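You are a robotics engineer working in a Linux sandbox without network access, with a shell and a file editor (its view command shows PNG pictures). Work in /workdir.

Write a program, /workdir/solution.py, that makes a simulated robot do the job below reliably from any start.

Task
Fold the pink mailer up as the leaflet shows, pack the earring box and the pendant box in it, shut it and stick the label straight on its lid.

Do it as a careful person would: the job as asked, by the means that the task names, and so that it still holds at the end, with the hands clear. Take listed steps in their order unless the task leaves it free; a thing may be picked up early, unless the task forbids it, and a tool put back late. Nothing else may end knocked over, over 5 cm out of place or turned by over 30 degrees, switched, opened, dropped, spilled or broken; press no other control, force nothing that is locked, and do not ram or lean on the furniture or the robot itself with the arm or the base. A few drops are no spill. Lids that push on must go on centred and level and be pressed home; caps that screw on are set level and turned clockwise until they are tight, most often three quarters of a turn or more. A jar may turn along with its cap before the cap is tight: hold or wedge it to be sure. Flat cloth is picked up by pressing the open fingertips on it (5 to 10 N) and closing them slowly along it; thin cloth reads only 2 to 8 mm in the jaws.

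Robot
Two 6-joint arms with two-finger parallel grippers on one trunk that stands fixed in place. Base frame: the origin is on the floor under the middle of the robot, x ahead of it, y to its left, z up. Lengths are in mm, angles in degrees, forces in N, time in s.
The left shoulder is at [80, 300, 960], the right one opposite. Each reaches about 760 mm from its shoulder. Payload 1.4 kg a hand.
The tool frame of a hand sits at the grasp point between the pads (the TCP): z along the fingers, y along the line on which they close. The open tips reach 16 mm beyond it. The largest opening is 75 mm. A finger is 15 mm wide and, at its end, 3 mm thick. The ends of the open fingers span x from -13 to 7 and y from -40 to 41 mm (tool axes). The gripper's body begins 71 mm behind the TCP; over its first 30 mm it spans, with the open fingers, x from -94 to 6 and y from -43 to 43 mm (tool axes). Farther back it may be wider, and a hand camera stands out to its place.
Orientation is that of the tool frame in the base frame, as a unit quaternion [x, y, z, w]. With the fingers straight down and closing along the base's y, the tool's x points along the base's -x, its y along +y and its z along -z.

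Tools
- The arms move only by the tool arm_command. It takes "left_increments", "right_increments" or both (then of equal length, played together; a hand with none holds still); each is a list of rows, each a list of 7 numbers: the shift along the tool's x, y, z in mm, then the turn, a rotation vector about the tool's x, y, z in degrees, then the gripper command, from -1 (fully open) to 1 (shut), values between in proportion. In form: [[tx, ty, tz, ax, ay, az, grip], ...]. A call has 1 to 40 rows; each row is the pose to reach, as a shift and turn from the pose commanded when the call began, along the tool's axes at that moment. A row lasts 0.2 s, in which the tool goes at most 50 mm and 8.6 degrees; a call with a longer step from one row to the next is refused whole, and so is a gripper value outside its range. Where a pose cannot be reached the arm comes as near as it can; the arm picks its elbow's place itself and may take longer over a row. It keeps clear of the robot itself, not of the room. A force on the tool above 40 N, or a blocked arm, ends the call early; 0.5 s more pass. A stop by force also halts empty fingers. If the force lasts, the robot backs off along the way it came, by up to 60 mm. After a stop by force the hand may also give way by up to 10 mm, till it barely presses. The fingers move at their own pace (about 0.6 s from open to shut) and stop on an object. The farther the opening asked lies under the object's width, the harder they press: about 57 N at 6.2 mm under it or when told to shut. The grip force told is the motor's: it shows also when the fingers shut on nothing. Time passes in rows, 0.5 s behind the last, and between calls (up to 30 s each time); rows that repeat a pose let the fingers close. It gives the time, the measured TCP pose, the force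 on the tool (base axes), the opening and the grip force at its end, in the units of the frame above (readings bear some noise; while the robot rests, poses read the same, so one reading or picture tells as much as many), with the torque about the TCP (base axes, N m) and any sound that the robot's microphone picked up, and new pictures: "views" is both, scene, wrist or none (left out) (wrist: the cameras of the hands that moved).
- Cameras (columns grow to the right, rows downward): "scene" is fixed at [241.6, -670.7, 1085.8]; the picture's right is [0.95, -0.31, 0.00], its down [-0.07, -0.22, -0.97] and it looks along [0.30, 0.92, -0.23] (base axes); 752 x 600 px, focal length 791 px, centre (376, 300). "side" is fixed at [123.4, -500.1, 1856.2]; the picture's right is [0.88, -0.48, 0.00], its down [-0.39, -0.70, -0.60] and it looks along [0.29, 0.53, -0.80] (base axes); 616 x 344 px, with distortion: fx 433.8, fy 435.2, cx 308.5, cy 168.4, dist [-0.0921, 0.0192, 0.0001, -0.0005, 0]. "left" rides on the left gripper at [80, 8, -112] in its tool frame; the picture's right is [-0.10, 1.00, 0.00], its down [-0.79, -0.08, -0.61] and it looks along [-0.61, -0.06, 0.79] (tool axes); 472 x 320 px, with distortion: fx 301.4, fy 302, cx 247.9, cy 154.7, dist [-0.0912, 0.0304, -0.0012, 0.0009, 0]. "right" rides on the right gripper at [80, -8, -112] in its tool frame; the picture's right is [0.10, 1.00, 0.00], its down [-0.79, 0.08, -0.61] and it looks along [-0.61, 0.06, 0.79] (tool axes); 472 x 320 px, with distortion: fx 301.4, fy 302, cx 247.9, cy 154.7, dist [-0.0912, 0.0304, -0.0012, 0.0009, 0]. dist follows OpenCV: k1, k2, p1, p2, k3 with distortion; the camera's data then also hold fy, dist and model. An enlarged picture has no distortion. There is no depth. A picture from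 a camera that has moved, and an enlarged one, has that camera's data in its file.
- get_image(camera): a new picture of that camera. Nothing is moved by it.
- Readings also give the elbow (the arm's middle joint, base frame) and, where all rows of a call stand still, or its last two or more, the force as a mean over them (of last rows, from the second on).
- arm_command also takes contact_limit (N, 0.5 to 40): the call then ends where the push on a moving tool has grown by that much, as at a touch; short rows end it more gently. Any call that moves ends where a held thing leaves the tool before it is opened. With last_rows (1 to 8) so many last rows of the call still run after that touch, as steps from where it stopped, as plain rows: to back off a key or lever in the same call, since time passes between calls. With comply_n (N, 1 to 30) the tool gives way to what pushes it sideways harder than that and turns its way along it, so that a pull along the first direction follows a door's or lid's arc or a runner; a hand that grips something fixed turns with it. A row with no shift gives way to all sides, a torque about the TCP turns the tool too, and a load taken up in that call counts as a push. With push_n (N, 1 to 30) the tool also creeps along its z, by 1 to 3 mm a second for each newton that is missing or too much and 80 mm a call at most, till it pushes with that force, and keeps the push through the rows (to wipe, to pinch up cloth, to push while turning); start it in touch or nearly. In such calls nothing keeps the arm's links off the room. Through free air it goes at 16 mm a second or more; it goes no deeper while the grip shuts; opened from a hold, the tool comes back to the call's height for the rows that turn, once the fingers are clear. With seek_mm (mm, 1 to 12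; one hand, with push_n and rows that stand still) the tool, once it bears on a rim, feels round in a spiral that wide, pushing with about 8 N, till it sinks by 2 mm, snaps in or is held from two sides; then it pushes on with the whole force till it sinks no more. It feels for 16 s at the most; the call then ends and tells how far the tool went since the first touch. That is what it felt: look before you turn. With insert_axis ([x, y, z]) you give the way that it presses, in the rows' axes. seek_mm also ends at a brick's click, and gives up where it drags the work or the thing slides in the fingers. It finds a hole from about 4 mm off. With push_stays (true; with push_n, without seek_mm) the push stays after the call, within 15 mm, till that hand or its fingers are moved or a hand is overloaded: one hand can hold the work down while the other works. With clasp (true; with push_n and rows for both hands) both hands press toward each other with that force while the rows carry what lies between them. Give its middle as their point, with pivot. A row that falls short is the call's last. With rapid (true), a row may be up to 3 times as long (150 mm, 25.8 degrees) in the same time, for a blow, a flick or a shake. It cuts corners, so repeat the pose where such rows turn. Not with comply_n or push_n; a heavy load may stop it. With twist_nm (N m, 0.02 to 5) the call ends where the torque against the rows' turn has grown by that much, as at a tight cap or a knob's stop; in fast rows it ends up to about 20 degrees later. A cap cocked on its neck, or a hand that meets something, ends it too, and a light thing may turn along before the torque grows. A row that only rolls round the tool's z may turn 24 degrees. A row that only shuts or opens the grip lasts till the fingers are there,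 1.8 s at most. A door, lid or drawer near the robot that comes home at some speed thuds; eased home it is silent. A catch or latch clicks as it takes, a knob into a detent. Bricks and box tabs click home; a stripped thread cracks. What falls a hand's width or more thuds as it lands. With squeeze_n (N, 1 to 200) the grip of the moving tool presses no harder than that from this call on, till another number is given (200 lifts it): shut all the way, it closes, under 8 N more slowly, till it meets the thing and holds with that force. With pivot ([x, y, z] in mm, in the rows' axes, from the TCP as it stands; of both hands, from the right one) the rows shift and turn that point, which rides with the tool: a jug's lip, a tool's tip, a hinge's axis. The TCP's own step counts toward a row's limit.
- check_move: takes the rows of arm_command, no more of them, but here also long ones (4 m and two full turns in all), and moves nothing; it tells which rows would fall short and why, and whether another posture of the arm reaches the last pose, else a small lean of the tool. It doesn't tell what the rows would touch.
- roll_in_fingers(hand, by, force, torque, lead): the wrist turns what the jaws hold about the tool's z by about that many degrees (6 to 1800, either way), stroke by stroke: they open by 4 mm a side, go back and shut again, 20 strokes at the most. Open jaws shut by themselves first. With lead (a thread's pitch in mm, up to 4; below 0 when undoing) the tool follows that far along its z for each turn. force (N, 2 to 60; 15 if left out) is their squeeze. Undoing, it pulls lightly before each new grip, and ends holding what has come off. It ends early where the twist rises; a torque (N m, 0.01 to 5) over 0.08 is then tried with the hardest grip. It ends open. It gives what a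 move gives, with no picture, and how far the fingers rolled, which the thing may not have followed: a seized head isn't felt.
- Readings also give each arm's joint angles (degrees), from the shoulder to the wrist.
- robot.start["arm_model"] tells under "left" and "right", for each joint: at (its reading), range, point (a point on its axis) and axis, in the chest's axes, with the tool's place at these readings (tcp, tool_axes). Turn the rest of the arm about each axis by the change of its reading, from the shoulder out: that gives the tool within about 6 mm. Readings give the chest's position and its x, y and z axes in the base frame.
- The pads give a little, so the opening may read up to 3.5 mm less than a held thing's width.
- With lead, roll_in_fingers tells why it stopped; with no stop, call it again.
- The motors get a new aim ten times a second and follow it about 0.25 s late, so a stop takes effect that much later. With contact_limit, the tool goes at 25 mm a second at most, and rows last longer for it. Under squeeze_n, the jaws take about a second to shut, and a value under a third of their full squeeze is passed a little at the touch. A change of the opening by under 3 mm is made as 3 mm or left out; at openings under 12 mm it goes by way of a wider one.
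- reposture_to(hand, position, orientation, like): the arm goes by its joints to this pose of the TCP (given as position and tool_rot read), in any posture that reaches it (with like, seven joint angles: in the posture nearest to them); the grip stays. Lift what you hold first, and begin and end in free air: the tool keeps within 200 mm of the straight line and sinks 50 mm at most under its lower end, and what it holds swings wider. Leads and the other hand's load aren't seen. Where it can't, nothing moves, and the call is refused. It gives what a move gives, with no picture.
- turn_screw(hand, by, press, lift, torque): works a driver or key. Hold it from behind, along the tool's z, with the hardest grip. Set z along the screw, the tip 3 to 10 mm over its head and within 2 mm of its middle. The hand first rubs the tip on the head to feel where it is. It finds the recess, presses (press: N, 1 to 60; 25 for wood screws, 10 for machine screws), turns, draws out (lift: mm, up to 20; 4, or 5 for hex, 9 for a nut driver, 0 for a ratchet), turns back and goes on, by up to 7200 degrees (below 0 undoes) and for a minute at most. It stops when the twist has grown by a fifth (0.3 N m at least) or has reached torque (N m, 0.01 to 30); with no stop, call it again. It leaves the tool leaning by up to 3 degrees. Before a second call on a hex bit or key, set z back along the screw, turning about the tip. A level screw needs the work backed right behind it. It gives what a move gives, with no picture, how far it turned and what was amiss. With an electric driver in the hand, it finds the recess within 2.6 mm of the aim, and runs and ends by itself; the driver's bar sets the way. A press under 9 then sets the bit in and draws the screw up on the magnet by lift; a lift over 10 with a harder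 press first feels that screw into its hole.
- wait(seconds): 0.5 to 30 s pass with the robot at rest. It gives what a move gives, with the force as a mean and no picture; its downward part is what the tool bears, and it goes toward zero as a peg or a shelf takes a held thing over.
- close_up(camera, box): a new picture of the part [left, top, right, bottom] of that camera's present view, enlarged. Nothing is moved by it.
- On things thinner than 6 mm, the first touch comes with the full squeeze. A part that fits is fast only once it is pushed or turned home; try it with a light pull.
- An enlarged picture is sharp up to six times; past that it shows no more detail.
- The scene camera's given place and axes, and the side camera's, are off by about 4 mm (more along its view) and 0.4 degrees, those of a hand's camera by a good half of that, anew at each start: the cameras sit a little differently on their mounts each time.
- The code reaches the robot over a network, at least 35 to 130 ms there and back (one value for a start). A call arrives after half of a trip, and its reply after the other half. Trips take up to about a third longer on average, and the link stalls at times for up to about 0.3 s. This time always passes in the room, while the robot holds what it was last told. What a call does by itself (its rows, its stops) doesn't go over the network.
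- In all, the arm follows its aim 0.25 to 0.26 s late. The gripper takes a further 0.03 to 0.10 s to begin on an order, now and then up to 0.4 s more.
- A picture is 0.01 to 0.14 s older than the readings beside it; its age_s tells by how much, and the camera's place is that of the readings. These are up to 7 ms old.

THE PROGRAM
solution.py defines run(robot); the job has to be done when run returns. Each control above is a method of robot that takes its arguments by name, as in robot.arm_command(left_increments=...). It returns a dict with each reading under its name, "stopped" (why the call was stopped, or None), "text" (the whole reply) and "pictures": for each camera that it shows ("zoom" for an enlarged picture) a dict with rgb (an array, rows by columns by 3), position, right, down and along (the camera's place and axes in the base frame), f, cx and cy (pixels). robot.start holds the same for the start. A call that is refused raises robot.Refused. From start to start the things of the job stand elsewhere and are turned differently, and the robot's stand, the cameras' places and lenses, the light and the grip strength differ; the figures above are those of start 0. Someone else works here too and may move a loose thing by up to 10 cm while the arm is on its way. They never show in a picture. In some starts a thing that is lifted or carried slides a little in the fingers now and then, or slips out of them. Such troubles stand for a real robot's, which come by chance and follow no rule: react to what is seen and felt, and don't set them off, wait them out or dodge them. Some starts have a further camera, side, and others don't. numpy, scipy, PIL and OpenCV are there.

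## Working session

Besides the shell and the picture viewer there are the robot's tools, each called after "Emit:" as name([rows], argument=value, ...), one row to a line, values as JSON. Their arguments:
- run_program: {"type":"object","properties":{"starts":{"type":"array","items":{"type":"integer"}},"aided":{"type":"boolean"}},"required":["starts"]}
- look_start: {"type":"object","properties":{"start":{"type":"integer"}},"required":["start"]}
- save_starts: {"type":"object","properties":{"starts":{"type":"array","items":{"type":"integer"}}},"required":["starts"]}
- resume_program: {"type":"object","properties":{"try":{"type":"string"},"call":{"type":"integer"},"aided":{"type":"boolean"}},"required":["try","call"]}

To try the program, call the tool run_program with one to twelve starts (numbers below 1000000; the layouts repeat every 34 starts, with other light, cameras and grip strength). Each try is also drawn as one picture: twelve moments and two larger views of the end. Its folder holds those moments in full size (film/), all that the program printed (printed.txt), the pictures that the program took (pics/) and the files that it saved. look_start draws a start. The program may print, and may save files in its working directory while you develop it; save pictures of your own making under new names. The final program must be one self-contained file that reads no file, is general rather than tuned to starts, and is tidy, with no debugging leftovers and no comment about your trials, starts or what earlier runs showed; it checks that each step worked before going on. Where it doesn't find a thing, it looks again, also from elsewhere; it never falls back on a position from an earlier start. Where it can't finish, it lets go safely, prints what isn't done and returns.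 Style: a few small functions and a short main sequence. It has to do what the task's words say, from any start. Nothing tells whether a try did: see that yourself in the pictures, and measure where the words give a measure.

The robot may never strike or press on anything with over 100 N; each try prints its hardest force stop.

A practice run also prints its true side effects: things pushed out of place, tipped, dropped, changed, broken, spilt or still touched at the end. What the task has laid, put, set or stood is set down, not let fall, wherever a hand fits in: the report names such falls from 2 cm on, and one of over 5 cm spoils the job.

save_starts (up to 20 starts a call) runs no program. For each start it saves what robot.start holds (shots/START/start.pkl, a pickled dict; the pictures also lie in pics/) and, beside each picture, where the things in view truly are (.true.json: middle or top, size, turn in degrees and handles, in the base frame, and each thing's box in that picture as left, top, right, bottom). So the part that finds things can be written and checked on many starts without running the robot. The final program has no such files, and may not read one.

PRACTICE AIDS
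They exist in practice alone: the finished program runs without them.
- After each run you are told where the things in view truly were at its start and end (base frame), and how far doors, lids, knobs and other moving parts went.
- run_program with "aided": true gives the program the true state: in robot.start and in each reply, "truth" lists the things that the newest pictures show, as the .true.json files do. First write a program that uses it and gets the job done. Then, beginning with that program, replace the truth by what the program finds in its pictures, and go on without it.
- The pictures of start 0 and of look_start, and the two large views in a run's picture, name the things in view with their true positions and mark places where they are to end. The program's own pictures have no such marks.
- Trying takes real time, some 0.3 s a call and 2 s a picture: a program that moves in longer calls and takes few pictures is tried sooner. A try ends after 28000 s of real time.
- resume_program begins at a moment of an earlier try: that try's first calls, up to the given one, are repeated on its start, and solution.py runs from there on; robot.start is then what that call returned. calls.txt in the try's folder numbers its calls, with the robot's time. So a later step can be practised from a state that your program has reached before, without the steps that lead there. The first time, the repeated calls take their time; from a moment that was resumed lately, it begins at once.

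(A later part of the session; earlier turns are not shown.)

View /workdir/v/a.png

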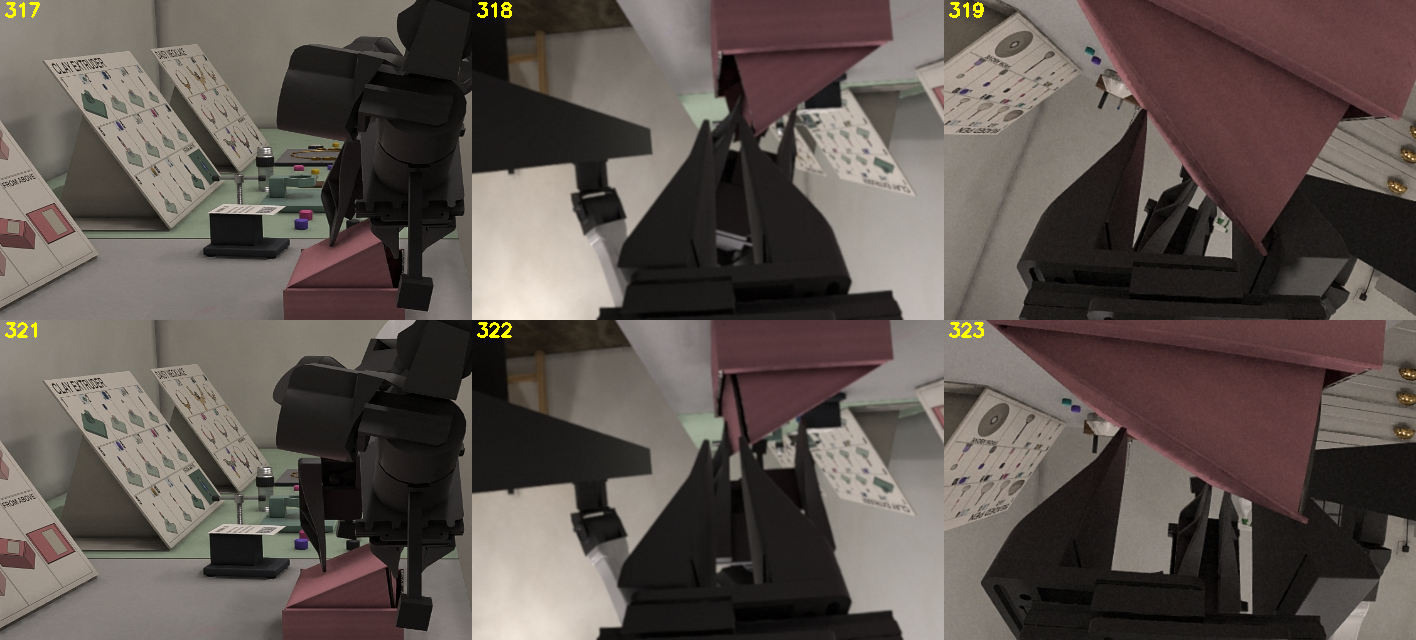

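```bash
cd /workdir && cat src/e_job.py
```

```text
WIDE_VIEWS = [((380, 270, 250), (75, 0, 0)), ((330, 400, 260), (80, 8, 0)), ((130, 400, 260), (100, 10, 0)), ((150, 270, 200), (100, -8, 0))]
NEAR_VIEWS = [((100, -100, 110), (130, 5, 70)), ((140, -140, 130), (120, 45, 85)), ((60, -260, 180), (145, 35, 80)),
              ((130, -120, 160), (75, -5, -25)), ((150, -50, 120), (170, 5, 20)), ((300, -170, 120), (190, 45, 70)),
              ((290, -10, 110), (170, 30, -15)), ((190, -50, 110), (110, 45, -70)), ((150, 40, 110), (140, 45, -75)),
              ((130, 30, 170), (135, 15, -85)), ((150, -130, 110), (100, 20, 0))]
ROOM_FRAME = lying(0, 0, -90)
SIDES = [(1,), (-1,)]
UNMOVED = np.eye(4)[None]
ROCKED_BACK = {'floor': 33, 'back': 33}
TRIES = 8


@dataclass(eq=False)
class Step:
    """An action on the mailer, the variants of its arguments, what has to be fetched for it and how else than by its creases it is checked."""
    name: str
    action: callable
    variants: list
    fetch: callable = None
    check: callable = None
    in_place: bool = False
    needs: callable = any
    begun: bool = False


class Job:
    def __init__(self, robot):
        self.body = Body(robot)
        self.cameras = [Camera(arm.name, arm) for arm in self.body.arms] + [Camera('scene')]
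        self.mailer = Thing('pink mailer', 'pink')
        self.boxes = [Thing('earring box', 'black', (50, 50, 18)), Thing('pendant box', 'purple', (48, 75, 18))]
        self.label = Thing('label', 'white', (60, 80, 0), 62)
        self.folds = {}
        self.room = self.stand = self.grasp = None

    def pictures(self, cameras):
        return [View(camera, self.body.robot.get_image(camera=camera.name)['pictures'][camera.name]) for camera in cameras]

    def tour(self, frame=ROOM_FRAME, stops=WIDE_VIEWS):
        views = []
        for point, angles in stops:
            self.body.together(frame, point, pointing(*angles))
            views += self.pictures(self.cameras[:2] if views else self.cameras)
        return views

    def survey(self):
        """Finds the things and the free table, and measures the arms' errors against the flat blank."""
        views = self.tour()
        for camera in self.cameras:
            learn_camera(camera, views)
        self.mailer.spot(views)
        views += self.tour(lying(*np.clip(apply(self.mailer.frame, 50 * Y)[:2], (410, -50), (480, 50)), -90), NEAR_VIEWS)
        self.mailer.frame, explained = calibrate(views, self.mailer.frame)
        for arm in self.body.arms:
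            arm.start_afresh(0)
        if explained < 0.75:
            raise Mishap('the views of the mailer do not agree')
        for thing in self.boxes + [self.label]:
            thing.spot(views)
            camera = self.cameras[thing is self.label]
            if not thing.fit([view for view in views if view.camera is camera]):
                self.park()
                self.look_at(thing, camera.arm)
        self.room, self.stand = Room(views, self.mailer, self.boxes, self.label), self.label.frame

    def park(self):
        for arm in self.body.arms:
            self.body.park(arm, self.mailer.frame)

    def look_round(self):
        views = self.tour()
        self.park()
        return views

    def look(self):
        """Parks the hands and finds the mailer anew, with the creases that were last worked on. A loose back wall may have rocked it."""
        self.park()
        loose = 'back' in {**self.mailer.angles, **self.folds} and not self.has({'back': 88})
        guesses = [self.folds] + [ROCKED_BACK] * loose
        if not (self.mailer.follow(self.pictures(self.cameras), guesses) or self.mailer.follow(self.look_round(), guesses)):
            raise Mishap('the mailer is not clear to see')
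        self.mailer.angles.pop('floor', None)
        self.folds = {}
        compare(self)

    def stand_aside(self, arm):
        self.body.hop(arm, way(own(ROOM_FRAME, arm), (430, 300, 200), pointing(90, 15)))

    def view_from(self, arm, waypoint):
        self.body.hop(arm, waypoint)
        return self.pictures([camera for camera in self.cameras if camera.arm is arm])

    def view_of(self, thing, arm, aside=-70):
        """A hand's picture of a thing from above, with the fingers beside it."""
        x, y = thing.frame[:2, 3] - arm.points[0, :2]
        reach = np.clip(np.hypot(x, y) - 45, 230, 480)
        height = 80 + thing.height + 0.7 * max(0, np.hypot(x, y) - 515)
        frame = lying(*arm.points[0, :2], np.degrees(np.arctan2(y, x)))
        return self.view_from(arm, way(frame, (reach, aside * arm.side, height), pointing(0, (reach - 230) / 11)))

    def look_at(self, thing, arm):
        """Finds a thing anew with a hand's camera. If it is gone, it is first sought from all round."""
        for attempt, aside in enumerate((-70, -70, 70)):
            if attempt:
                thing.spot(self.look_round())
            if thing.follow(self.view_of(thing, arm, aside)):
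                return
        raise Mishap(f'the {thing.name} is not clear to see')

    def easiest(self, action, variants):
        """The least strain of an action at a fixed place, and the first variant of its arguments that has about that."""
        strains = np.array([self.room.strain(Rehearsal(self.body, action, *variant), UNMOVED)[0] for variant in variants])
        return strains.min(), variants[np.argmax(strains < strains.min() + 0.14)]

    def has(self, folds):
        return all(self.mailer.angles.get(crease, 0) >= angle for crease, angle in folds.items() if angle > 0)

    def open_variants(self, step):
        """The variants of a step that are still to do, each with its rehearsal."""
        rehearsals = [(variant, Rehearsal(self.body, step.action, ORIGIN, *variant)) for variant in step.variants]
        done = [not step.check and self.has(rehearsal.result) for _, rehearsal in rehearsals]
        return [] if step.needs(done) else [pair for pair, is_done in zip(rehearsals, done) if not is_done]

    def strain(self, steps, places):
        moves = motions(places)
        return self.room.crowding(self.mailer, moves) + sum(
            np.min([self.room.strain(rehearsal, moves) for _, rehearsal in self.open_variants(step)] or [0], 0) for step in steps)

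    def make_room(self, steps):
        """Slides the mailer, if the first steps are awkward where it lies, to where as many as possible are easy."""
        due = steps[:1] + list(takewhile(lambda step: step.in_place, steps[1:]))
        for _ in range(5):
            here = self.strain(due, [place_of(self.mailer.frame)])[0]
            if here < 0.25:
                return
            routes = Routes(self.body, self.room, self.mailer)
            strains = self.strain(due, routes.places[routes.goals]) if len(routes.goals) else np.array([here])
            note(f'room here {here:.2f} best {strains.min():.2f} of {len(strains)}')
            if strains.min() > here - 0.15:
                return
            goals = routes.goals[strains < strains.min() + 0.05]
            for step in steps[len(due):]:
                easy = self.strain([step], routes.places[goals]) < 0.1
                if not easy.any():
                    break
                goals = goals[easy]
            self.slide(*routes.first_leg(goals[routes.costs[goals].argmin()]))

    def slide(self, handle, places):
        (arm, other), moves = self.body.pair(handle[0]), motions(places)
        note(f'slide {arm.name} {places[0].round()} {places[-1].round()}')
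        self.stand_aside(other)
        pinch(self.body, arm, handle[1].carried(moves[0]))
        for part in np.array_split(moves, len(moves) // 4 + 1):
            self.body.go(arm, *(handle[1].backed(1.5).carried(move, opening=0, speed=10) for move in part))
            self.mailer.frame = part[-1] @ ORIGIN
            self.body.feel(arm, *CARD_WIDTHS)
        let_go(self.body, arm)
        self.body.park(arm, self.mailer.frame)
        self.look()

    def do(self, steps):
        """Does the first of the steps, unless it is done already, and checks it. A fold that breaks off counts as half done at most."""
        step = steps[0]
        if self.is_done(step):
            return
        if handles(self.mailer) and not step.in_place:
            self.make_room(steps)
        variants = [(self.mailer.frame, *variant) for variant, _ in self.open_variants(step)]
        strain, arguments = self.easiest(step.action, variants)
        note(f'{step.name} {strain:.2f} {[a for a in arguments if np.ndim(a) == 0]}')
        if strain > 1.5:
            raise Mishap('there is no room for it')
        if step.fetch:
            step.fetch(arguments[-1])
        folds = Rehearsal(self.body, step.action, *arguments).result or {}
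        step.begun, step.variants = True, step.variants[1:] + step.variants[:1]
        self.folds = {crease: angle / 2 for crease, angle in folds.items()}
        step.action(self.body, *arguments)
        self.folds = folds
        if not step.in_place:
            self.look()
        if not self.is_done(step):
            raise Mishap('the pictures do not show it done')

    def is_done(self, step):
        return step.begun and step.check() if step.check else not self.open_variants(step)

    def best_grasp(self, box, axes=((PACKING, 0),)):
        self.room.furnish([other for other in self.boxes if other is not box])
        turns = range(0, 360, 90 if box.size[0] == box.size[1] else 180)
        return self.easiest(pick_box, [(box.frame @ pose(R=turn(Z, yaw + skew)), R) for R, skew in axes for yaw in turns])

    def pick(self, *grasp):
        self.grasp = grasp
        pick_box(self.body, *grasp)

    def put_aside(self, box):
        """Sets a box down where it is clear of the blank and can be taken for packing, unless it lies so already."""
        def unfitness(places):
            moves = motions(places)
            clear = np.min([off_blank(blank, moves[:, :3, 3]) for blank in blanks], 0) - max(box.size) / 2
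            return self.room.strain(Rehearsal(self.body, pick_box, ORIGIN, PACKING), moves) + self.room.crowding(box, moves) + shortfall(clear, 90)
        middle, work = pose(50 * Y), lying(max(400, self.room.edge + 130), 20, -90)
        blanks = [between(self.mailer.frame @ middle, work @ middle, t) @ inverse(middle) for t in np.linspace(0, 1, 5)]
        here = unfitness([place_of(self.best_grasp(box)[1][0])])[0]
        if here < 0.3:
            return
        self.look_at(box, self.body.left)
        _, (source, held) = self.best_grasp(box, [(ahead(pitch, lean), skew) for lean, skew, pitch in sorted(
            product((0, 10, -10), (0, 14, -14, 26, -26), (20, 35, 48)), key=lambda v: abs(v[0]) + abs(v[1]) ** 2 / 24 + v[2] / 9)])
        places = np.array(list(product(range(int(self.room.edge) + 55, 640, 20), range(140, 520, 20), range(-150, -20, 20))))
        costs = unfitness(places) + self.room.strain(Rehearsal(self.body, pick_box, ORIGIN, held), motions(places))
        costs += np.linalg.norm(places[:, :2] - source[:2, 3], axis=1) / 2000 + abs(places[:, 2] - place_of(source)[2]) / 3000
        note(f'aside {box.name} here {here:.2f} best {costs.min():.2f} {places[costs.argmin()]}')
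        if costs.min() < here:
            self.pick(source, held)
            box.frame = lying(*places[costs.argmin()])
            set_box_down(self.body, box.frame, held)

    def fetch_box(self, box, _):
        self.look_at(box, self.body.left)
        if self.best_grasp(box)[0] > 0.8:
            self.put_aside(box)
            self.look_at(box, self.body.left)
        self.pick(*self.best_grasp(box)[1])

    def is_upright(self, arm):
        """The back wall counts as upright unless the fixed camera and that of the hand under a side wall show otherwise."""
        mailer = replace(self.mailer, angles=dict(self.mailer.angles))
        views = self.pictures([camera for camera in self.cameras if camera.arm in (arm, None)])
        found = mailer.fit(views, {'back': 88, ('wall', arm.side): 6})
        note(f"upright {found} {mailer.seen.get('back', -1):.1f} {TRUTH.get('back wall', {}).get('now')}")
        return not found or mailer.seen['back'] > 81

    def back_slope(self):
        return self.mailer.seen.get('back', 0) - self.mailer.seen.get('floor', 0)

    def is_packed(self, box):
        """Black hardly stands out in the mailer's shade, so there any dark patch counts for it."""
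        views = self.view_from(self.body.left, way(self.mailer.frame, (0, -35, 100), ahead(25)))
        inside = outside(self.mailer.faces[:1], GRID) < -5
        area = share(views, 'dark' if box.colour == 'black' else box.colour, box.size[2])[inside].sum() * CELL ** 2
        packed = area > 0.36 * box.size[0] * box.size[1]
        note(f'inside {area / box.size[0] / box.size[1]:.2f}')
        self.body.park(self.body.left, self.mailer.frame)
        if packed:
            self.boxes.remove(box)
        self.room.furnish(self.boxes)
        return packed

    def is_shut(self):
        return self.mailer.seen['back'] + self.mailer.seen['lid'] > 170 and self.mailer.seen['tuck'] > 60

    def is_labelled(self):
        place = self.mailer.frame @ LABEL_PLACE
        label = replace(self.label, frame=place, height=LABEL_PLACE[2, 3])
        found = label.fit(self.view_of(label, self.body.right))
        self.body.park(self.body.right, self.mailer.frame)
        note(f'label seen {found} {place_of(inverse(place) @ label.frame).round(1)}')
        compare(self)
        return found and np.less(apart(place, label.frame), (25, 10)).all()

    def peeling(self, grip):
        self.label.frame = self.label.frame @ pose(R=turn(Z, 180 * (self.label.frame[0, 1] < 0)))
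        return self.easiest(peel_label, [(self.label.frame, grip, pitch) for pitch in (60, 66, 52, 45, 36)])

    def fetch_label(self, grip):
        self.look_at(self.label, self.body.right)
        if apart(self.stand, self.label.frame)[0] > 130:
            raise Mishap('the label is neither in its place nor on its stand')
        peel_label(self.body, *self.peeling(grip)[1])
        if self.label.fit(self.pictures(self.cameras[1:2])):
            raise Mishap('the label is still on its stand')

    def label_grips(self):
        grips = [pointing(90 + heading, 90, roll) for heading in (0, -15, 15, -30, 30) for roll in (-90, 90)]
        strains = np.array([self.peeling(grip)[0] for grip in grips])
        return [(grip,) for grip, strain in zip(grips, strains) if strain < strains.min() + 0.15]

    def back_off(self):
        """Puts a box that is in hand back where it was, lets go of any card and takes each hand away unless the other bars it."""
        if self.grasp and self.body.left.at.opening == 0 and BOX_WIDTHS[0] <= self.body.left.width <= BOX_WIDTHS[1]:
            with suppress(Mishap):
                self.stand_aside(self.body.right)
            self.body.hop(self.body.left, on_box(self.grasp[0], 85, self.grasp[1], 0), 100)
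            set_box_down(self.body, *self.grasp)
        for arm in self.body.arms:
            with suppress(Mishap):
                let_go(self.body, arm, 30 * (arm.at.point[2] < TABLE + 130), 30, np.clip(arm.width + 12, 30, 75))
                self.stand_aside(arm)

    def insist(self, name, action, *arguments):
        for attempt in range(TRIES):
            try:
                if attempt and action != self.survey:
                    self.back_off()
                    self.look()
                return action(*arguments)
            except Mishap as mishap:
                print(f'{name}: {mishap}')
        raise Mishap(name)


def first_step():
    return Step('crease a back ear', crease_back_ear, [
        (side, pitch, across, facing, heading, *hold) for hold, pitch, heading, facing, across, side
        in product(((36, 42), (104, 49)), (22, 32, 42), (25, -20, 70, -65, 110, -110, -140), (1, -1), (1, -1), (1, -1))])


def plan_steps(job):
    flat_side = -1 if job.has({('back ear', 1): 90}) else 1
    return [Step('stand the front wall up', crease_front_wall, [(flat_side, pitch) for pitch in (15, 23)]),
            *[Step('fold a front ear in', fold_front_ear, [side]) for side in SIDES],
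            Step('crease the other back ear', crease_other_back_ear, [(flat_side,)]),
            Step('stand the back wall up and roll a side wall',
                 lambda *first: raise_back_wall(*first, job.back_slope(), job.is_upright), SIDES[::-1]),
            Step('roll the other side wall', roll_other_wall, list(product((1, -1), (40, 28, 16))), needs=all),
            *[Step(f'pack the {box.name}', put_box_in, [side], partial(job.fetch_box, box), partial(job.is_packed, box))
              for box, side in zip(job.boxes, SIDES[::-1])],
            *[Step('fold a lid wing', fold_wing, [side]) for side in SIDES],
            Step('fold the tuck flap', bend_tuck, SIDES[::-1]),
            Step('shut the lid', shut_lid, SIDES, check=job.is_shut),
            Step('stick the label on', stick_label, job.label_grips(), job.fetch_label, job.is_labelled, in_place=True)]


def clear_table(job):
    for box in sorted(job.boxes, key=lambda box: job.best_grasp(box)[0]):
        job.insist(f'put the {box.name} aside', job.put_aside, box)
    job.room.furnish(job.boxes)
    job.insist('find the mailer', job.look)
    job.insist('crease a back ear', job.do, [first_step()])


def run(robot):
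    job = Job(robot)
    try:
        job.insist('find the mailer, the boxes and the label', job.survey)
        clear_table(job)
        steps = plan_steps(job)
        for k, step in enumerate(steps):
            job.insist(step.name, job.do, steps[k:])
        print('The mailer is folded, packed, shut and labelled.')
    except (Mishap, robot.Refused) as mishap:
        print(f'Not done: {mishap}, nor the steps after that.')
        with suppress(Mishap, robot.Refused):
            job.back_off()
```

```bash
cd /workdir && cat src/d_plan.py
```

```text
ORIGIN = lying(0, 0, 0)
FINGER_BALLS = [(x, side * y, z, r, side) for side in (1, -1) for x, y, z, r in ((1, 0, 11, 5), (-4, 3, -22, 10), (-30, 3, -25, 10))]
HAND_BALLS = np.array(FINGER_BALLS + [(x, y, -72, 27, 0) for x in (-20, -72) for y in (20, -20)]
                      + [(88, 0, -122, 16, 0), (45, 0, -124, 10, 0), (-44, 0, -125, 32, 0), (*WRIST, 33, 0)])
RADII = np.r_[HAND_BALLS[:, 3], 32, 32, 32, 38, 33]
GUARD = np.array([189, 0, 865])  # the robot halts a command that takes a ball's middle behind and below this
GIVE = 2.5  # mm by which the command lies beyond the arm for each newton of push


class Rehearsal(Body):
    """Stands in for the body, and notes where an action takes each hand and which waypoints fall together."""

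    def __init__(self, body, action, *arguments):
        self.left, self.right = self.arms = [copy(arm) for arm in body.arms]
        self.ways, self.busy, self.meetings = {arm: [] for arm in self.arms}, set(), []
        self.result = action(self, *arguments)

    def go(self, arm, *ways, **options):
        self.busy.add(arm)
        for arm.at in ways:
            self.ways[arm].append(arm.at)
            if len(self.busy) == 2:
                self.meetings.append([len(noted) - 1 for noted in self.ways.values()])

    def hop(self, arm, end, height=110):
        self.go(arm, *[arm.at.above(height)] * (arm in self.busy), end.above(height), end)

    def park(self, arm, mailer):
        self.go(arm, arm.at.above(110))
        self.busy.discard(arm)

    def lag(self, arm):
        return np.zeros(3)

    def heard_click(self):
        return True

    def wait(self, *arguments):
        pass

    feel = verify = expect = wait
    note = wait


def shortfall(room, wanted):
    return (1 - room / wanted).clip(0) ** 2


def motions(places):
    """The motions that take a thing from the origin to places (x, y, yaw)."""
    return np.array([lying(*place, -TABLE) for place in places])


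def clearance(left, right, meetings):
    """The least room between the two arms, fingers aside, over the pairs of waypoints that fall together."""
    bulky = slice(len(FINGER_BALLS), None)
    a, b = (balls[:, index, bulky] for balls, index in zip((left, right), np.transpose(meetings)))
    squares = (a * a).sum(-1)[..., None] + (b * b).sum(-1)[..., None, :] - 2 * a @ b.swapaxes(2, 3)
    return (np.sqrt(squares.min(1)) - RADII[bulky] - RADII[bulky, None]).min((1, 2))


def opened(mask, shape):
    return cv2.morphologyEx(np.uint8(mask), cv2.MORPH_OPEN, np.ones(shape)) > 0


def look_up(grid, points):
    cells = np.rint((points - GRID[0, 0])[..., :grid.ndim] / CELL).astype(int)
    return grid[tuple(np.moveaxis(cells.clip(0, np.subtract(grid.shape, 1)), -1, 0))]


class Room:
    """The table's front edge and how high the things on the table stand."""

    def __init__(self, views, mailer, boxes, label):
        rough, x = share(views, 'plain') < 0.45, GRID[:, :1, 0]
        self.edge = x[(rough[:, 40:-40].mean(1, keepdims=True) > 0.7) & (x < mailer.frame[0, 3])].max(initial=0) - CELL
        rough &= (off_blank(mailer.frame, GRID) > 12) & (x > self.edge + 15)
        for thing, margin in [(box, 18) for box in boxes] + [(label, 35)]:
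            rough &= outside(thing.faces[:1] + np.multiply.outer([[0], [margin]], X), GRID) > margin
        behind_boards = np.maximum.accumulate(opened(ndimage.maximum_filter1d(rough & (x > self.edge + 100), 5, 0, origin=2), (1, 25)), 0).cumsum(0)
        self.heights = np.max([18 * rough, 90 * opened(rough, (10, 10)), (2.2 * CELL * behind_boards).clip(0, 220),
                               66 * (outside(label.faces, GRID) < 10), 125 * (GRID[..., 0] < 168)], 0)
        self.furnish(boxes)

    def furnish(self, boxes):
        """Reckons the distance to the nearest obstacle, along the table and through the air."""
        heights = np.max([self.heights] + [22 * (outside(box.faces[:1], GRID) < 4) for box in boxes], 0)
        self.ground = CELL * signed_distance((heights > 0) & (GRID[..., 0] > self.edge) | (GRID[..., 0] < self.edge - 50)) + 4
        heights, self.air = np.maximum(heights, 2.5 * (GRID[..., 0] < self.edge)), np.inf
        for height in np.unique(heights)[1:]:
            beside, over = np.float32(CELL * signed_distance(heights >= height))[..., None], np.float32(np.arange(0, 280, CELL) - height)
            self.air = np.minimum(self.air, np.hypot(beside.clip(0), over.clip(0)) + np.maximum(beside, over).clip(max=0) + 4)

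    def crowding(self, thing, moves):
        """How much a thing would crowd its neighbours or the table's edge after each motion; from 1 on it touches."""
        shape = thing.shape()
        points = rim_points(shape, 12) * (1, 1, 0)
        points = points[np.unique(points // 12, axis=0, return_index=True)[1]]
        points = points[outside(shape[:1] if thing.size else shape, points * 1.03) > 0]
        rim, floor = ((moves[:, :3, :3] @ p.T + moves[:, :3, 3:]).swapaxes(1, 2) for p in (points, shape[0]))
        return shortfall(look_up(self.ground, rim).min(1), 12) + shortfall(floor[..., 0].min(1) - self.edge + 35, 50)

    def strain(self, rehearsal, moves):
        """How near an action comes, after each motion, to joint limits, obstacles and the other arm; from 1 on it fails."""
        strain, bulks = np.zeros(len(moves)), []
        for arm, ways in rehearsal.ways.items():
            if ways:
                joints, margin = arm.solve(moves[:, None] @ np.array([w.tool for w in ways]))
                hands = np.array([apply(w.tool, HAND_BALLS[:, :3] + np.outer(HAND_BALLS[:, 4], Y) * w.opening / 2) for w in ways])
                balls = np.concatenate([hands @ moves[:, None, :3, :3].swapaxes(2, 3) + moves[:, None, None, :3, 3], arm.forearm(joints)], 2)
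                strain += shortfall(margin.min(1) - 1, 5) + shortfall((look_up(self.air, balls) - RADII).min((1, 2)), 14)
                x, _, z = np.moveaxis(balls - apply(arm.base, GUARD), -1, 0)
                strain += shortfall((x + 2 * z.clip(0)).min((1, 2)), 22)
                WHY.append((arm.name[0], margin.min(1), (look_up(self.air, balls) - RADII).min((1, 2)), (x + 2 * z.clip(0)).min((1, 2))))
                pushes = np.array([w.push for w in ways]) @ moves[:, :3, :3].swapaxes(1, 2)
                bulks.append((balls, balls + GIVE * pushes[:, :, None]))
        if rehearsal.meetings:
            truly, as_commanded = (clearance(*pair, rehearsal.meetings) for pair in zip(*bulks))
            strain += shortfall(np.minimum(truly, as_commanded), 30)
            WHY.append(('a', truly, as_commanded))
        return strain


def handles(mailer):
    """The ways to grip the mailer at the origin, as side of the hand and waypoint: by a locked wall or an ear of the flat back wall."""
    def standing(name):
        return [(side, ORIGIN @ np.diag([side, 1, 1, 1])) for side in (1, -1) if mailer.angles.get((name, side), 0) > 60]
    return ([(side, grip) for side, frame in standing('wall') for grip in (on_side_wall(frame, 45), on_side_wall(frame, 30), on_front_wall(frame))]
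            or [(side, on_back_ear(frame, 0, (22 + facing * (pitch - 20) / 3, 10), pointing(90 * facing, pitch), 46))
                for (_, frame), side, facing, pitch in product(standing('back ear'), (1, -1), (1, -1), (20, 42))
                if mailer.seen.get('back', 0) < 15])


def take(body, side, grip):
    pinch(body, body.pair(side)[0], grip)


class Routes:
    """The places to which the mailer can be slid over the table, with changes of grip."""

    def __init__(self, body, room, mailer):
        here, self.handles = place_of(mailer.frame), handles(mailer)
        askew = round(((90 - here[2]) % 360 - 180) / 5)
        cells = np.array(list(product(range(-16, 17), range(-24, 25), range(min(0, askew - 8), max(0, askew + 8) + 1))))
        places = here + cells * (15, 15, 5)
        near = (abs(places[:, :2] - (435, 30)) < np.maximum((150, 200), abs(here[:2] - (435, 30)) + 20)).all(1)
        crowding = room.crowding(mailer, motions(places[near]))
        free = crowding < max(0.8, room.crowding(mailer, motions([here]))[0] + 0.3)
        cells, places, crowding = cells[near][free], places[near][free], crowding[free]
        moves = motions(places)
        strains = np.array([room.strain(Rehearsal(body, take, *handle), moves) for handle in self.handles])
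        self.handle, node = np.nonzero(strains < 0.8)
        cells, self.places, toll = cells[node], places[node], 1 + 20 * (strains + crowding)[self.handle, node]
        a, b = cKDTree(np.c_[cells, 1.25 * np.eye(len(strains))[self.handle]]).query_pairs(1.8, output_type='ndarray').T
        lengths = np.linalg.norm(cells[a] - cells[b], axis=1) + 12 * (self.handle[a] != self.handle[b])
        graph = sparse.csr_matrix((lengths * (toll[a] + toll[b]) / 2, (a, b)), (len(node),) * 2)
        self.costs, self.previous, _ = dijkstra(graph, False, np.flatnonzero(~cells.any(1)), return_predecessors=True, min_only=True)
        self.costs += 2 * abs(cells[:, 2] - askew) + abs(self.places[:, 1]) / 12
        order = np.argsort(self.costs)
        goals = order[np.unique(node[order], return_index=True)[1]]
        self.goals = thinned(goals[np.isfinite(self.costs[goals]) & (abs(cells[goals, 2] - askew) <= 8)], 1000)

    def first_leg(self, goal):
        """The grip with which the route to a goal begins, and the places that it goes through in that grip."""
        route = [goal]
        while self.previous[route[0]] >= 0:
            route.insert(0, self.previous[route[0]])
        handle = self.handle[route[0]]
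        return self.handles[handle], self.places[list(takewhile(lambda node: self.handle[node] == handle, route))]
```

```bash
cd /workdir && cat src/c_fold.py
```

```text
INNER = 1
FLIP = np.diag([1, -1, 1, 1])
LABEL_PLACE = pose((22, 0, 58))
CARD_WIDTHS, BOX_WIDTHS = (0.3, 9), (43, 53)


def ahead(pitch, lean=0):
    return turn(Y, lean) @ pointing(90, pitch)


def spoke(angle):
    return np.array([np.cos(np.radians(angle)), 0, np.sin(np.radians(angle))])


def press(body, arm, frame, u, v, R, force):
    body.hop(arm, way(frame, (u, v, 12), R))
    body.go(arm, way(frame, (u, v, 1), R, speed=2.5), way(frame, (u, v, 1), R, push=-force * Z, speed=3))


def pinch(body, arm, grip, up=45, back=25):
    """Takes a standing wall between the fingers and shuts them on it."""
    body.hop(arm, grip.backed(up, back))
    body.go(arm, grip, *[replace(grip, opening=0, speed=4)] * 4)
    body.feel(arm, *CARD_WIDTHS)


def let_go(body, arm, up=55, back=25, opening=32):
    body.go(arm, arm.at.backed(0), *[replace(arm.at.backed(0), opening=opening, speed=4)] * 2)
    body.go(arm, arm.at.backed(up, back), squeeze_n=200)


def pry(body, arm, hinge, radius, pitch):
    """Lifts a flat flap by the friction of a fingertip on its edge and gets under it. The flap lies along the first axis of hinge."""
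    R = ahead(pitch, -12)
    body.hop(arm, way(hinge, (radius + 10, 0, 10), R))
    body.go(arm, way(hinge, (radius + 9, 0, 2), R, speed=3), way(hinge, (radius + 8, 0, -1), R, push=-3 * Z, speed=2.5),
            *[way(hinge, (radius - 2, 0, -1), R, push=(-5.5, 0, -3), speed=2)] * 2)
    body.note('edge', hinge, arm)
    body.go(arm, way(hinge, (radius - 2, 0, -1), R, push=(-3.5, 0, -3), speed=2),
            *(way(hinge, radius * spoke(a), ahead(pitch, min(-12, -4 - 0.65 * a)), push=-3.5 * spoke(a) + (a > 3) * spoke(a + 90), speed=3)
              for a in range(3, 40, 9)))
    body.note('pried', hinge, arm)
    body.expect(arm, 19, 'the ear slipped off the fingertip')
    body.go(arm, way(hinge, (radius + 18) * spoke(33), R, speed=6))
    R = ahead(pitch, 2)
    body.go(arm, way(hinge, (radius + 22) * spoke(25), R), way(hinge, (radius + 14, 0, 8), R),
            way(hinge, (radius + 11, 0, 2), R, speed=2.5), way(hinge, (radius - 2, 0, 2), R, push=-2.5 * X, speed=3))


def slip_under(body, arm, helper, hinge, under, width=162, angle=8, force=3, hold=5):
    """Gets a finger under a flat flap: the other hand rocks the mailer up about its edge, width behind the hinge, and down again."""
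    edge, held = hinge @ pose(-width * X), helper.at
    body.hop(arm, under.carried(pose(30 * hinge[:3, 0]), speed=None))
    body.go(helper, held.carried(edge @ pose(R=turn(Y, -angle)) @ inverse(edge), push=-force * Z, speed=3))
    body.go(arm, under)
    body.go(helper, replace(held, push=-hold * Z, speed=3))
    body.note('under', hinge, arm)
    body.feel(helper, *CARD_WIDTHS)


def crease(body, arm, hinge, radius, pitch, seconds, effort, lean=0):
    """From under a flap, turns it right over and presses it flat, so that it springs back to upright. A finger that lags pushes harder."""
    extra = 0.5
    for angles in np.split(np.linspace(20, 160, 13), (5, 8, 10)):
        body.go(arm, *(way(hinge, radius * spoke(a) - 10 * spoke(max(a, 90)), ahead(pitch, max(lean, a / 8)), speed=4 + a / 40,
                           push=-np.clip(5 - a / 15, 0, 2.5) * spoke(a) + (extra + effort * a / 160) * spoke(a + 90)) for a in angles))
        extra += max(0, body.lag(arm) @ hinge[:3, :3] @ spoke(angles[-1] + 90) - 4) / 10
        body.note('arc %.0f %.1f' % (angles[-1], extra), hinge, arm)
    R = ahead(pitch, 20)
    body.go(arm, way(hinge, (14 - radius, 0, 4), R, push=-6 * Z, speed=3))
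    body.note('flat', hinge, arm)
    body.expect(arm, 23, 'the flap did not go over')
    body.wait(seconds)
    body.go(arm, *(way(hinge, (radius - 8) * spoke(a), R, speed=8) for a in (150, 120, 90)), way(hinge, (radius + 10) * spoke(65), R, speed=8))


def pinch_fold(body, arm, hinge, start, pitch):
    """Leads a flap round its upright hinge with one finger and pinches it flat. It turns from the first axis to the second."""
    def at(x, y, opening, speed=8):
        return way(hinge, (x, y, 0), pointing(180, pitch), opening, finger=-1, speed=speed)
    body.hop(arm, at(*start, 0, None))
    body.go(arm, at(32, -21, 0), at(35, 6, 20), at(22, 26, 40), at(2, 33, 46), at(-16, 29, 40))
    body.go(arm, at(-24, 15, 22), *[at(-26, 0, 0)] * 3)
    body.note('flat %.1f' % arm.width)
    body.go(arm, at(-22, 21, 26), at(-3, 31, 42), at(22, 26, 50))
    body.go(arm, arm.at.above(110))


def on_back_ear(frame, angle, point, R, opening, **more):
    """A grip on a back ear, with the back wall at an angle."""
    return way(frame, np.array([77.5, 51, 1]) + turn(X, angle) @ (0, *point), R, opening, **more)


def on_front_wall(frame):
    return way(frame, (50, -50, 40), pointing(180, 45), 34)


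def on_side_wall(frame, pitch):
    return way(frame, (78.4, pitch / 3 - 41, 33), ahead(pitch), 36)


def crease_back_ear(body, mailer, side, pitch, across, facing, heading, v, slant):
    arm, helper = body.pair(side)
    frame = own(mailer, arm) @ np.diag([across, 1, 1, 1])
    hinge = frame @ pose((78.4, 70, 0)) @ np.diag([1, facing, 1, 1])
    press(body, helper, frame, -50, v, pointing(heading, slant), 15)
    pry(body, arm, hinge, 47.1, pitch)
    crease(body, arm, hinge, 47.1, max(pitch, 30), 0.5, 0.7)
    body.park(arm, mailer)
    return {('back ear', side * across): 90}


def crease_other_back_ear(body, mailer, side):
    arm, helper = body.pair(side)
    hinge = own(mailer, arm) @ pose((78.4, 74, 0))
    pinch(body, helper, on_front_wall(own(mailer, helper)))
    slip_under(body, arm, helper, hinge, way(hinge, (38, 0, 6), ahead(35, 15), speed=6))
    crease(body, arm, hinge, 47.1, 35, 0.5, 0.7)
    body.park(arm, mailer)
    let_go(body, helper)
    return {('back ear', side): 90}


def crease_front_wall(body, mailer, side, pitch):
    """The other hand holds the standing back ear so low and so far forward that its fingertips also keep the floor down."""
    arm, helper = body.pair(side)
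    hinge = own(mailer, arm) @ pose((30, -51, 0), turn(Z, -90)) @ FLIP
    grip = way(own(mailer, helper), (77.5, 36.5 + 0.35 * pitch, 1), ahead(pitch), 26, push=-3 * Z, speed=2.5)
    body.hop(helper, grip.backed(10))
    body.go(helper, grip, *[replace(grip, opening=0)] * 4)
    body.note('held %.1f' % helper.width, own(mailer, helper), helper)
    body.feel(helper, *CARD_WIDTHS)
    slip_under(body, arm, helper, hinge, way(hinge, (46, 0, 7), ahead(32, 24), speed=6), 314, 7, 0, 11)
    crease(body, arm, hinge, 57.3, 32, 4, 2.4, 22)
    body.go(arm, arm.at.carried(pose(-50 * hinge[:3, 1] + 25 * Z), speed=None))
    body.park(arm, mailer)
    let_go(body, helper)
    return {'front': 92, ('front ear', 1): -40, ('front ear', -1): -40}


def fold_front_ear(body, mailer, side):
    arm, helper = body.pair(side)
    pinch(body, helper, on_front_wall(own(mailer, helper)))
    pinch_fold(body, arm, own(mailer, arm) @ pose((78.4, -51, 25)), (14, -44), 45)
    let_go(body, helper)
    return {('front ear', side): 90}


def raise_back_wall(body, mailer, side, start, is_upright):
    """Turns the back wall up from the angle start by one ear and then the other, and locks it with a side wall."""
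    first, second = body.pair(side)
    for arm, point, angles, pitch in ((first, (25, 14), (start, 46), 12), (second, (20, 24), (46, 92), -34)):
        frame = own(mailer, arm)
        pinch(body, arm, on_back_ear(frame, angles[0], point, ahead(pitch + angles[0]), 34))
        if arm is second:
            let_go(body, first)
            body.park(first, mailer)
        body.go(arm, *(on_back_ear(frame, a, point, ahead(pitch + a), 0, speed=5) for a in np.linspace(*angles, 5)[1:]))
    body.go(second, on_back_ear(frame, 86, point, ahead(pitch + 86), 0, speed=5))
    body.note('back up')
    slip_under_wall(body, mailer, side)
    body.verify(partial(is_upright, first), 'the back wall has sunk back')
    return {'back': 88, **roll_side_wall(body, mailer, side)}


def roll_other_wall(body, mailer, side, pitch):
    helper = body.pair(side)[1]
    pinch(body, helper, on_side_wall(own(mailer, helper), pitch))
    slip_under_wall(body, mailer, side)
    return roll_side_wall(body, mailer, side)


def slip_under_wall(body, mailer, side):
    arm, helper = body.pair(side)
    hinge = own(mailer, arm) @ pose(80.8 * X)
    slip_under(body, arm, helper, hinge, way(hinge, (111, -8, 8), ahead(30, 22), speed=6))


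def roll_side_wall(body, mailer, side):
    """From under a side wall, with the mailer in the other hand, rolls it over the ears and seats its tab until that clicks."""
    arm, helper = body.pair(side)
    hinge = own(mailer, arm) @ pose(80.8 * X)

    def at(u, z, lean, opening, speed=6, **more):
        return way(hinge, (u, -8, z), ahead(30, lean), opening, INNER, speed=speed, **more)
    body.go(arm, at(108, 24, 22, 0), at(98, 45, 22, 0), at(84, 67, 22, 0), at(62, 86, 22, 0), at(35, 92, 22, 10), at(13, 89, 22, 25),
            at(-26, 83, 22, 52), at(-43, 62, 20, 55), at(-39, 38, 15, 46))
    body.note('roll')
    body.go(helper, helper.at.backed(0))
    body.go(arm, at(-33, 22, 13, 40), at(-24, 12, 10, 30, 4), at(-24, 12, 10, 30))
    body.heard_click()
    for _ in range(6):
        body.go(arm, at(-6, 14, 4, 9, 3), *[at(-2.4, 14, 4, 0)] * 4)
        body.note('pinched %.1f' % arm.width)
        body.go(arm, *[at(-2.4, 14, 4, 0)] * 3, at(-2.4, 8, 4, 0, 1, push=-6 * Z), squeeze_n=2)
        body.go(arm, *[at(-2.4, 8, 4, 0)] * 3, squeeze_n=200)
        body.note('seated %.1f' % arm.width)
        body.go(arm, *[at(-22, 12, 10, 30, 4)] * 3)
        if body.heard_click():
            break
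    body.go(arm, at(-22, 70, 10, 32))
    body.park(arm, mailer)
    let_go(body, helper)
    return {('wall', side): 90}


def lid_frame(mailer, angle=0):
    """The lid's hinge, with the third axis along the lid and the second out of its outer face."""
    return mailer @ pose((0, 52, 59), turn(X, angle))


def tuck_frame(mailer, lid, angle):
    return lid_frame(mailer, lid) @ pose(99.6 * Z, turn(X, angle))


def fold_wing(body, mailer, side):
    arm, helper = body.pair(side)
    hinge = lid_frame(own(mailer, arm)) @ pose((72.5, 0, 62)) @ FLIP
    body.hop(arm, way(hinge, (90, -25, 0), pointing(180, 55)))
    pinch(body, helper, way(lid_frame(own(mailer, helper)), (42, 0, 83), pointing(180, 53), 60), 5, 95)
    pinch_fold(body, arm, hinge, (70, -25), 55)
    let_go(body, helper, 5, 95)
    return {('wing', side): 90, 'lid': 0}


def bend_tuck(body, mailer, side):
    """Creases the tuck flap and the lid only so far that both keep their spring."""
    arm, helper = body.pair(side)

    def at(lid, angle, back=0, down=0, opening=0):
        grip = way(tuck_frame(own(mailer, arm), lid, angle), (48, 0, 30), pointing(180, 50), opening, speed=5)
        return replace(grip, push=mailer[:3, :3] @ (0, back, -down))
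    body.hop(arm, at(-3, 0, opening=60).backed(5, 60))
    pinch(body, helper, on_front_wall(own(mailer, helper)))
    body.go(helper, replace(helper.at, push=-7 * Z))
    pinch(body, arm, at(-3, 0, opening=60), 5, 60)
    body.go(arm, at(-20, 20, 3.4, 1), at(-32, 55, 3.4, 2), at(-42, 102, 3.3, 3))
    body.note('tuck bent')
    body.go(arm, at(-20, 70, 0.5, 0.5), at(-3, 62, -1), at(14, 54, -1.2), at(-4, 58))
    let_go(body, arm, 0, 50, 24)
    body.park(arm, mailer)
    let_go(body, helper, 30, 50)
    return {'tuck': 50, 'lid': 0}


def shut_lid(body, mailer, side):
    """Shuts the lid with the fingers astride its front crease: one bends the tuck flap, the other leads the lid.

    The other hand first bars the way of a wing, so that the lid cannot run ahead of the flap, and then keeps the mailer from sliding."""
    arm, helper = body.pair(side)

    def astride(front, rear, force, speed=4):
        lean = np.degrees(np.arctan2(*np.subtract(rear, front)[:0:-1]))
        return way(own(mailer, arm), front, turn(X, lean) @ pointing(180, 54), np.linalg.norm(np.subtract(rear, front)), 1, -force * Z, speed)

    def at(lid, angle, on_tuck, on_lid, clear=0, force=3.3, speed=4):
        return astride(apply(tuck_frame(pose(), lid, angle), (0, 1, on_tuck)), apply(lid_frame(pose(), lid), (0, 1 + clear, on_lid)), force, speed)
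    bar = way(lid_frame(own(mailer, helper), 22), (52, -58, 42), pointing(180, 54))
    body.hop(helper, bar.backed(0, 50))
    body.go(helper, bar)
    body.hop(arm, at(-9, 50, 44, 116, 19, 0, None), 205)
    for stage in ((6, 60, 42, 96, 14, 0.8), (16, 76, 39, 82, 8, 1.2), (20, 96, 37, 72, 6, 2.3), (23, 109, 37, 64, 3, 2.8)):
        body.go(arm, at(*stage))
        body.note(stage[:2], tuck_truth(arm), arm)
    hold = way(own(mailer, helper), (55, -51, 43), pointing(180, 54), 26)
    body.go(helper, hold.backed(28), hold, *[replace(hold, opening=0, push=-2 * Z, speed=7)] * 2)
    body.note('held %.1f' % helper.width)
    for stage in ((38, 111, 35, 59), (49, 114, 33, 57)):
        body.go(arm, at(*stage))
        body.note(stage[:2], tuck_truth(arm), arm)
    let_go(body, helper, 10, 80, 14)
    body.go(arm, at(58, 115, 32, 56), at(72, 114, 26, 54))
    body.note((72, 114), tuck_truth(arm), arm)
    body.go(arm, astride((0, -68, 72), (0, -6, 68), 4, 3))
    body.note('tucked')
    body.go(arm, astride((0, -66, 72), (0, -12, 59), 4), astride((0, -45, 63), (0, -30, 59), 5))
    body.note('shut')
    body.go(arm, arm.at.backed(0), replace(arm.at.backed(12), speed=4))
    let_go(body, arm, 10, 100, 70)
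    return {'lid': 93, 'tuck': 85}


def on_box(frame, height, R, opening, **more):
    return way(frame, (0, 2, height + abs(R[2, 1]) * max(opening, 48) / 2), R, opening, **more)


def pick_box(body, frame, R):
    body.hop(body.left, on_box(frame, 35, R, 75), 80)
    body.go(body.left, on_box(frame, 8, R, 75, speed=5), on_box(frame, 3, R, 75, speed=2.5, push=-2 * Z), *[on_box(frame, 3, R, 0, speed=8, push=-Z)] * 3, squeeze_n=25)
    body.note('gripped', frame, body.left)
    body.feel(body.left, *BOX_WIDTHS)
    body.go(body.left, on_box(frame, 42, R, 0, speed=8))
    body.note('box %.1f' % body.left.width)
    body.feel(body.left, *BOX_WIDTHS)


def set_box_down(body, frame, R):
    body.go(body.left, on_box(frame, 42, R, 0, speed=8))
    body.note('box %.1f' % body.left.width)
    body.feel(body.left, *BOX_WIDTHS)
    body.go(body.left, on_box(frame, 4, R, 0, speed=2.5, push=-2 * Z), *[on_box(frame, 4, R, 58, speed=20)] * 4)
    body.go(body.left, body.left.at.above(80), squeeze_n=200)


PACKING = ahead(33)


def put_box_in(body, mailer, side):
    place, R = pose((33 * side, 3, 4), turn(Y, -9 * side)), PACKING
    body.hop(body.left, on_box(mailer @ pose((-170, -15, 0)) @ place, 85, R, 0), 85)
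    body.go(body.left, on_box(mailer @ pose((0, -12, 0)) @ place, 85, R, 0), on_box(mailer @ place, 70, R, 0))
    set_box_down(body, mailer @ place, R)


def on_label(frame, grip, v, z, pitch, opening, **more):
    """The fingers lie in the label's plane with the axes grip, and are then tipped down to a pitch."""
    return way(frame, (9.5 * grip[0, 0], v, z), turn(X, pitch - 90) @ grip, opening, **more)


def peel_label(body, label, grip, pitch):
    """The fingers shut gently, since they bend the label's free end up."""
    arm = body.right
    body.hop(arm, on_label(label, grip, -56, 4, pitch, 28), 100)
    body.go(arm, on_label(label, grip, -25, 1, pitch, 28, speed=5))
    body.go(arm, *[on_label(label, grip, -25, 1, pitch, 0, speed=20)] * 5, squeeze_n=7)
    body.go(arm, *(on_label(label, grip, v, z, pitch, 0, speed=2) for v, z in ((-24, 6), (-24, 10), (-22, 20))))
    body.go(arm, on_label(label, grip, -12, 70, pitch, 0, speed=5), squeeze_n=200)
    body.note('peeled %.1f' % arm.width)


def stick_label(body, mailer, grip):
    """Lays the label on the lid from its far end, and holds it there with the other hand while the fingers draw out."""
    arm, helper, place = body.right, body.left, mailer @ LABEL_PLACE
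    body.hop(arm, on_label(place, grip, -11, 80, 50, 0), 137)
    body.go(arm, on_label(place, grip, -6, 51, 50, 0), on_label(place, grip, -6, 44, 50, 0, speed=2))
    body.go(arm, *(on_label(place, grip, 39 - 63 * spoke(a)[0], 62 * spoke(a)[2], 50 + (45 - a) / 8, 0, speed=3) for a in (35, 25, 15, 5)))
    for v in (30, 12):
        press(body, helper, place, 0, v, pointing(-10, 62), 10)
    body.go(arm, *[on_label(place, grip, -21, 8, 50, 12, speed=4)] * 3)
    body.go(arm, *(on_label(place, grip, v, z, 35, 12, speed=2) for v, z in ((-31, 9), (-65, 9), (-69, 30))))
    body.park(helper, mailer)
    press(body, arm, place, 0, -30, pointing(110, 25), 6)
```

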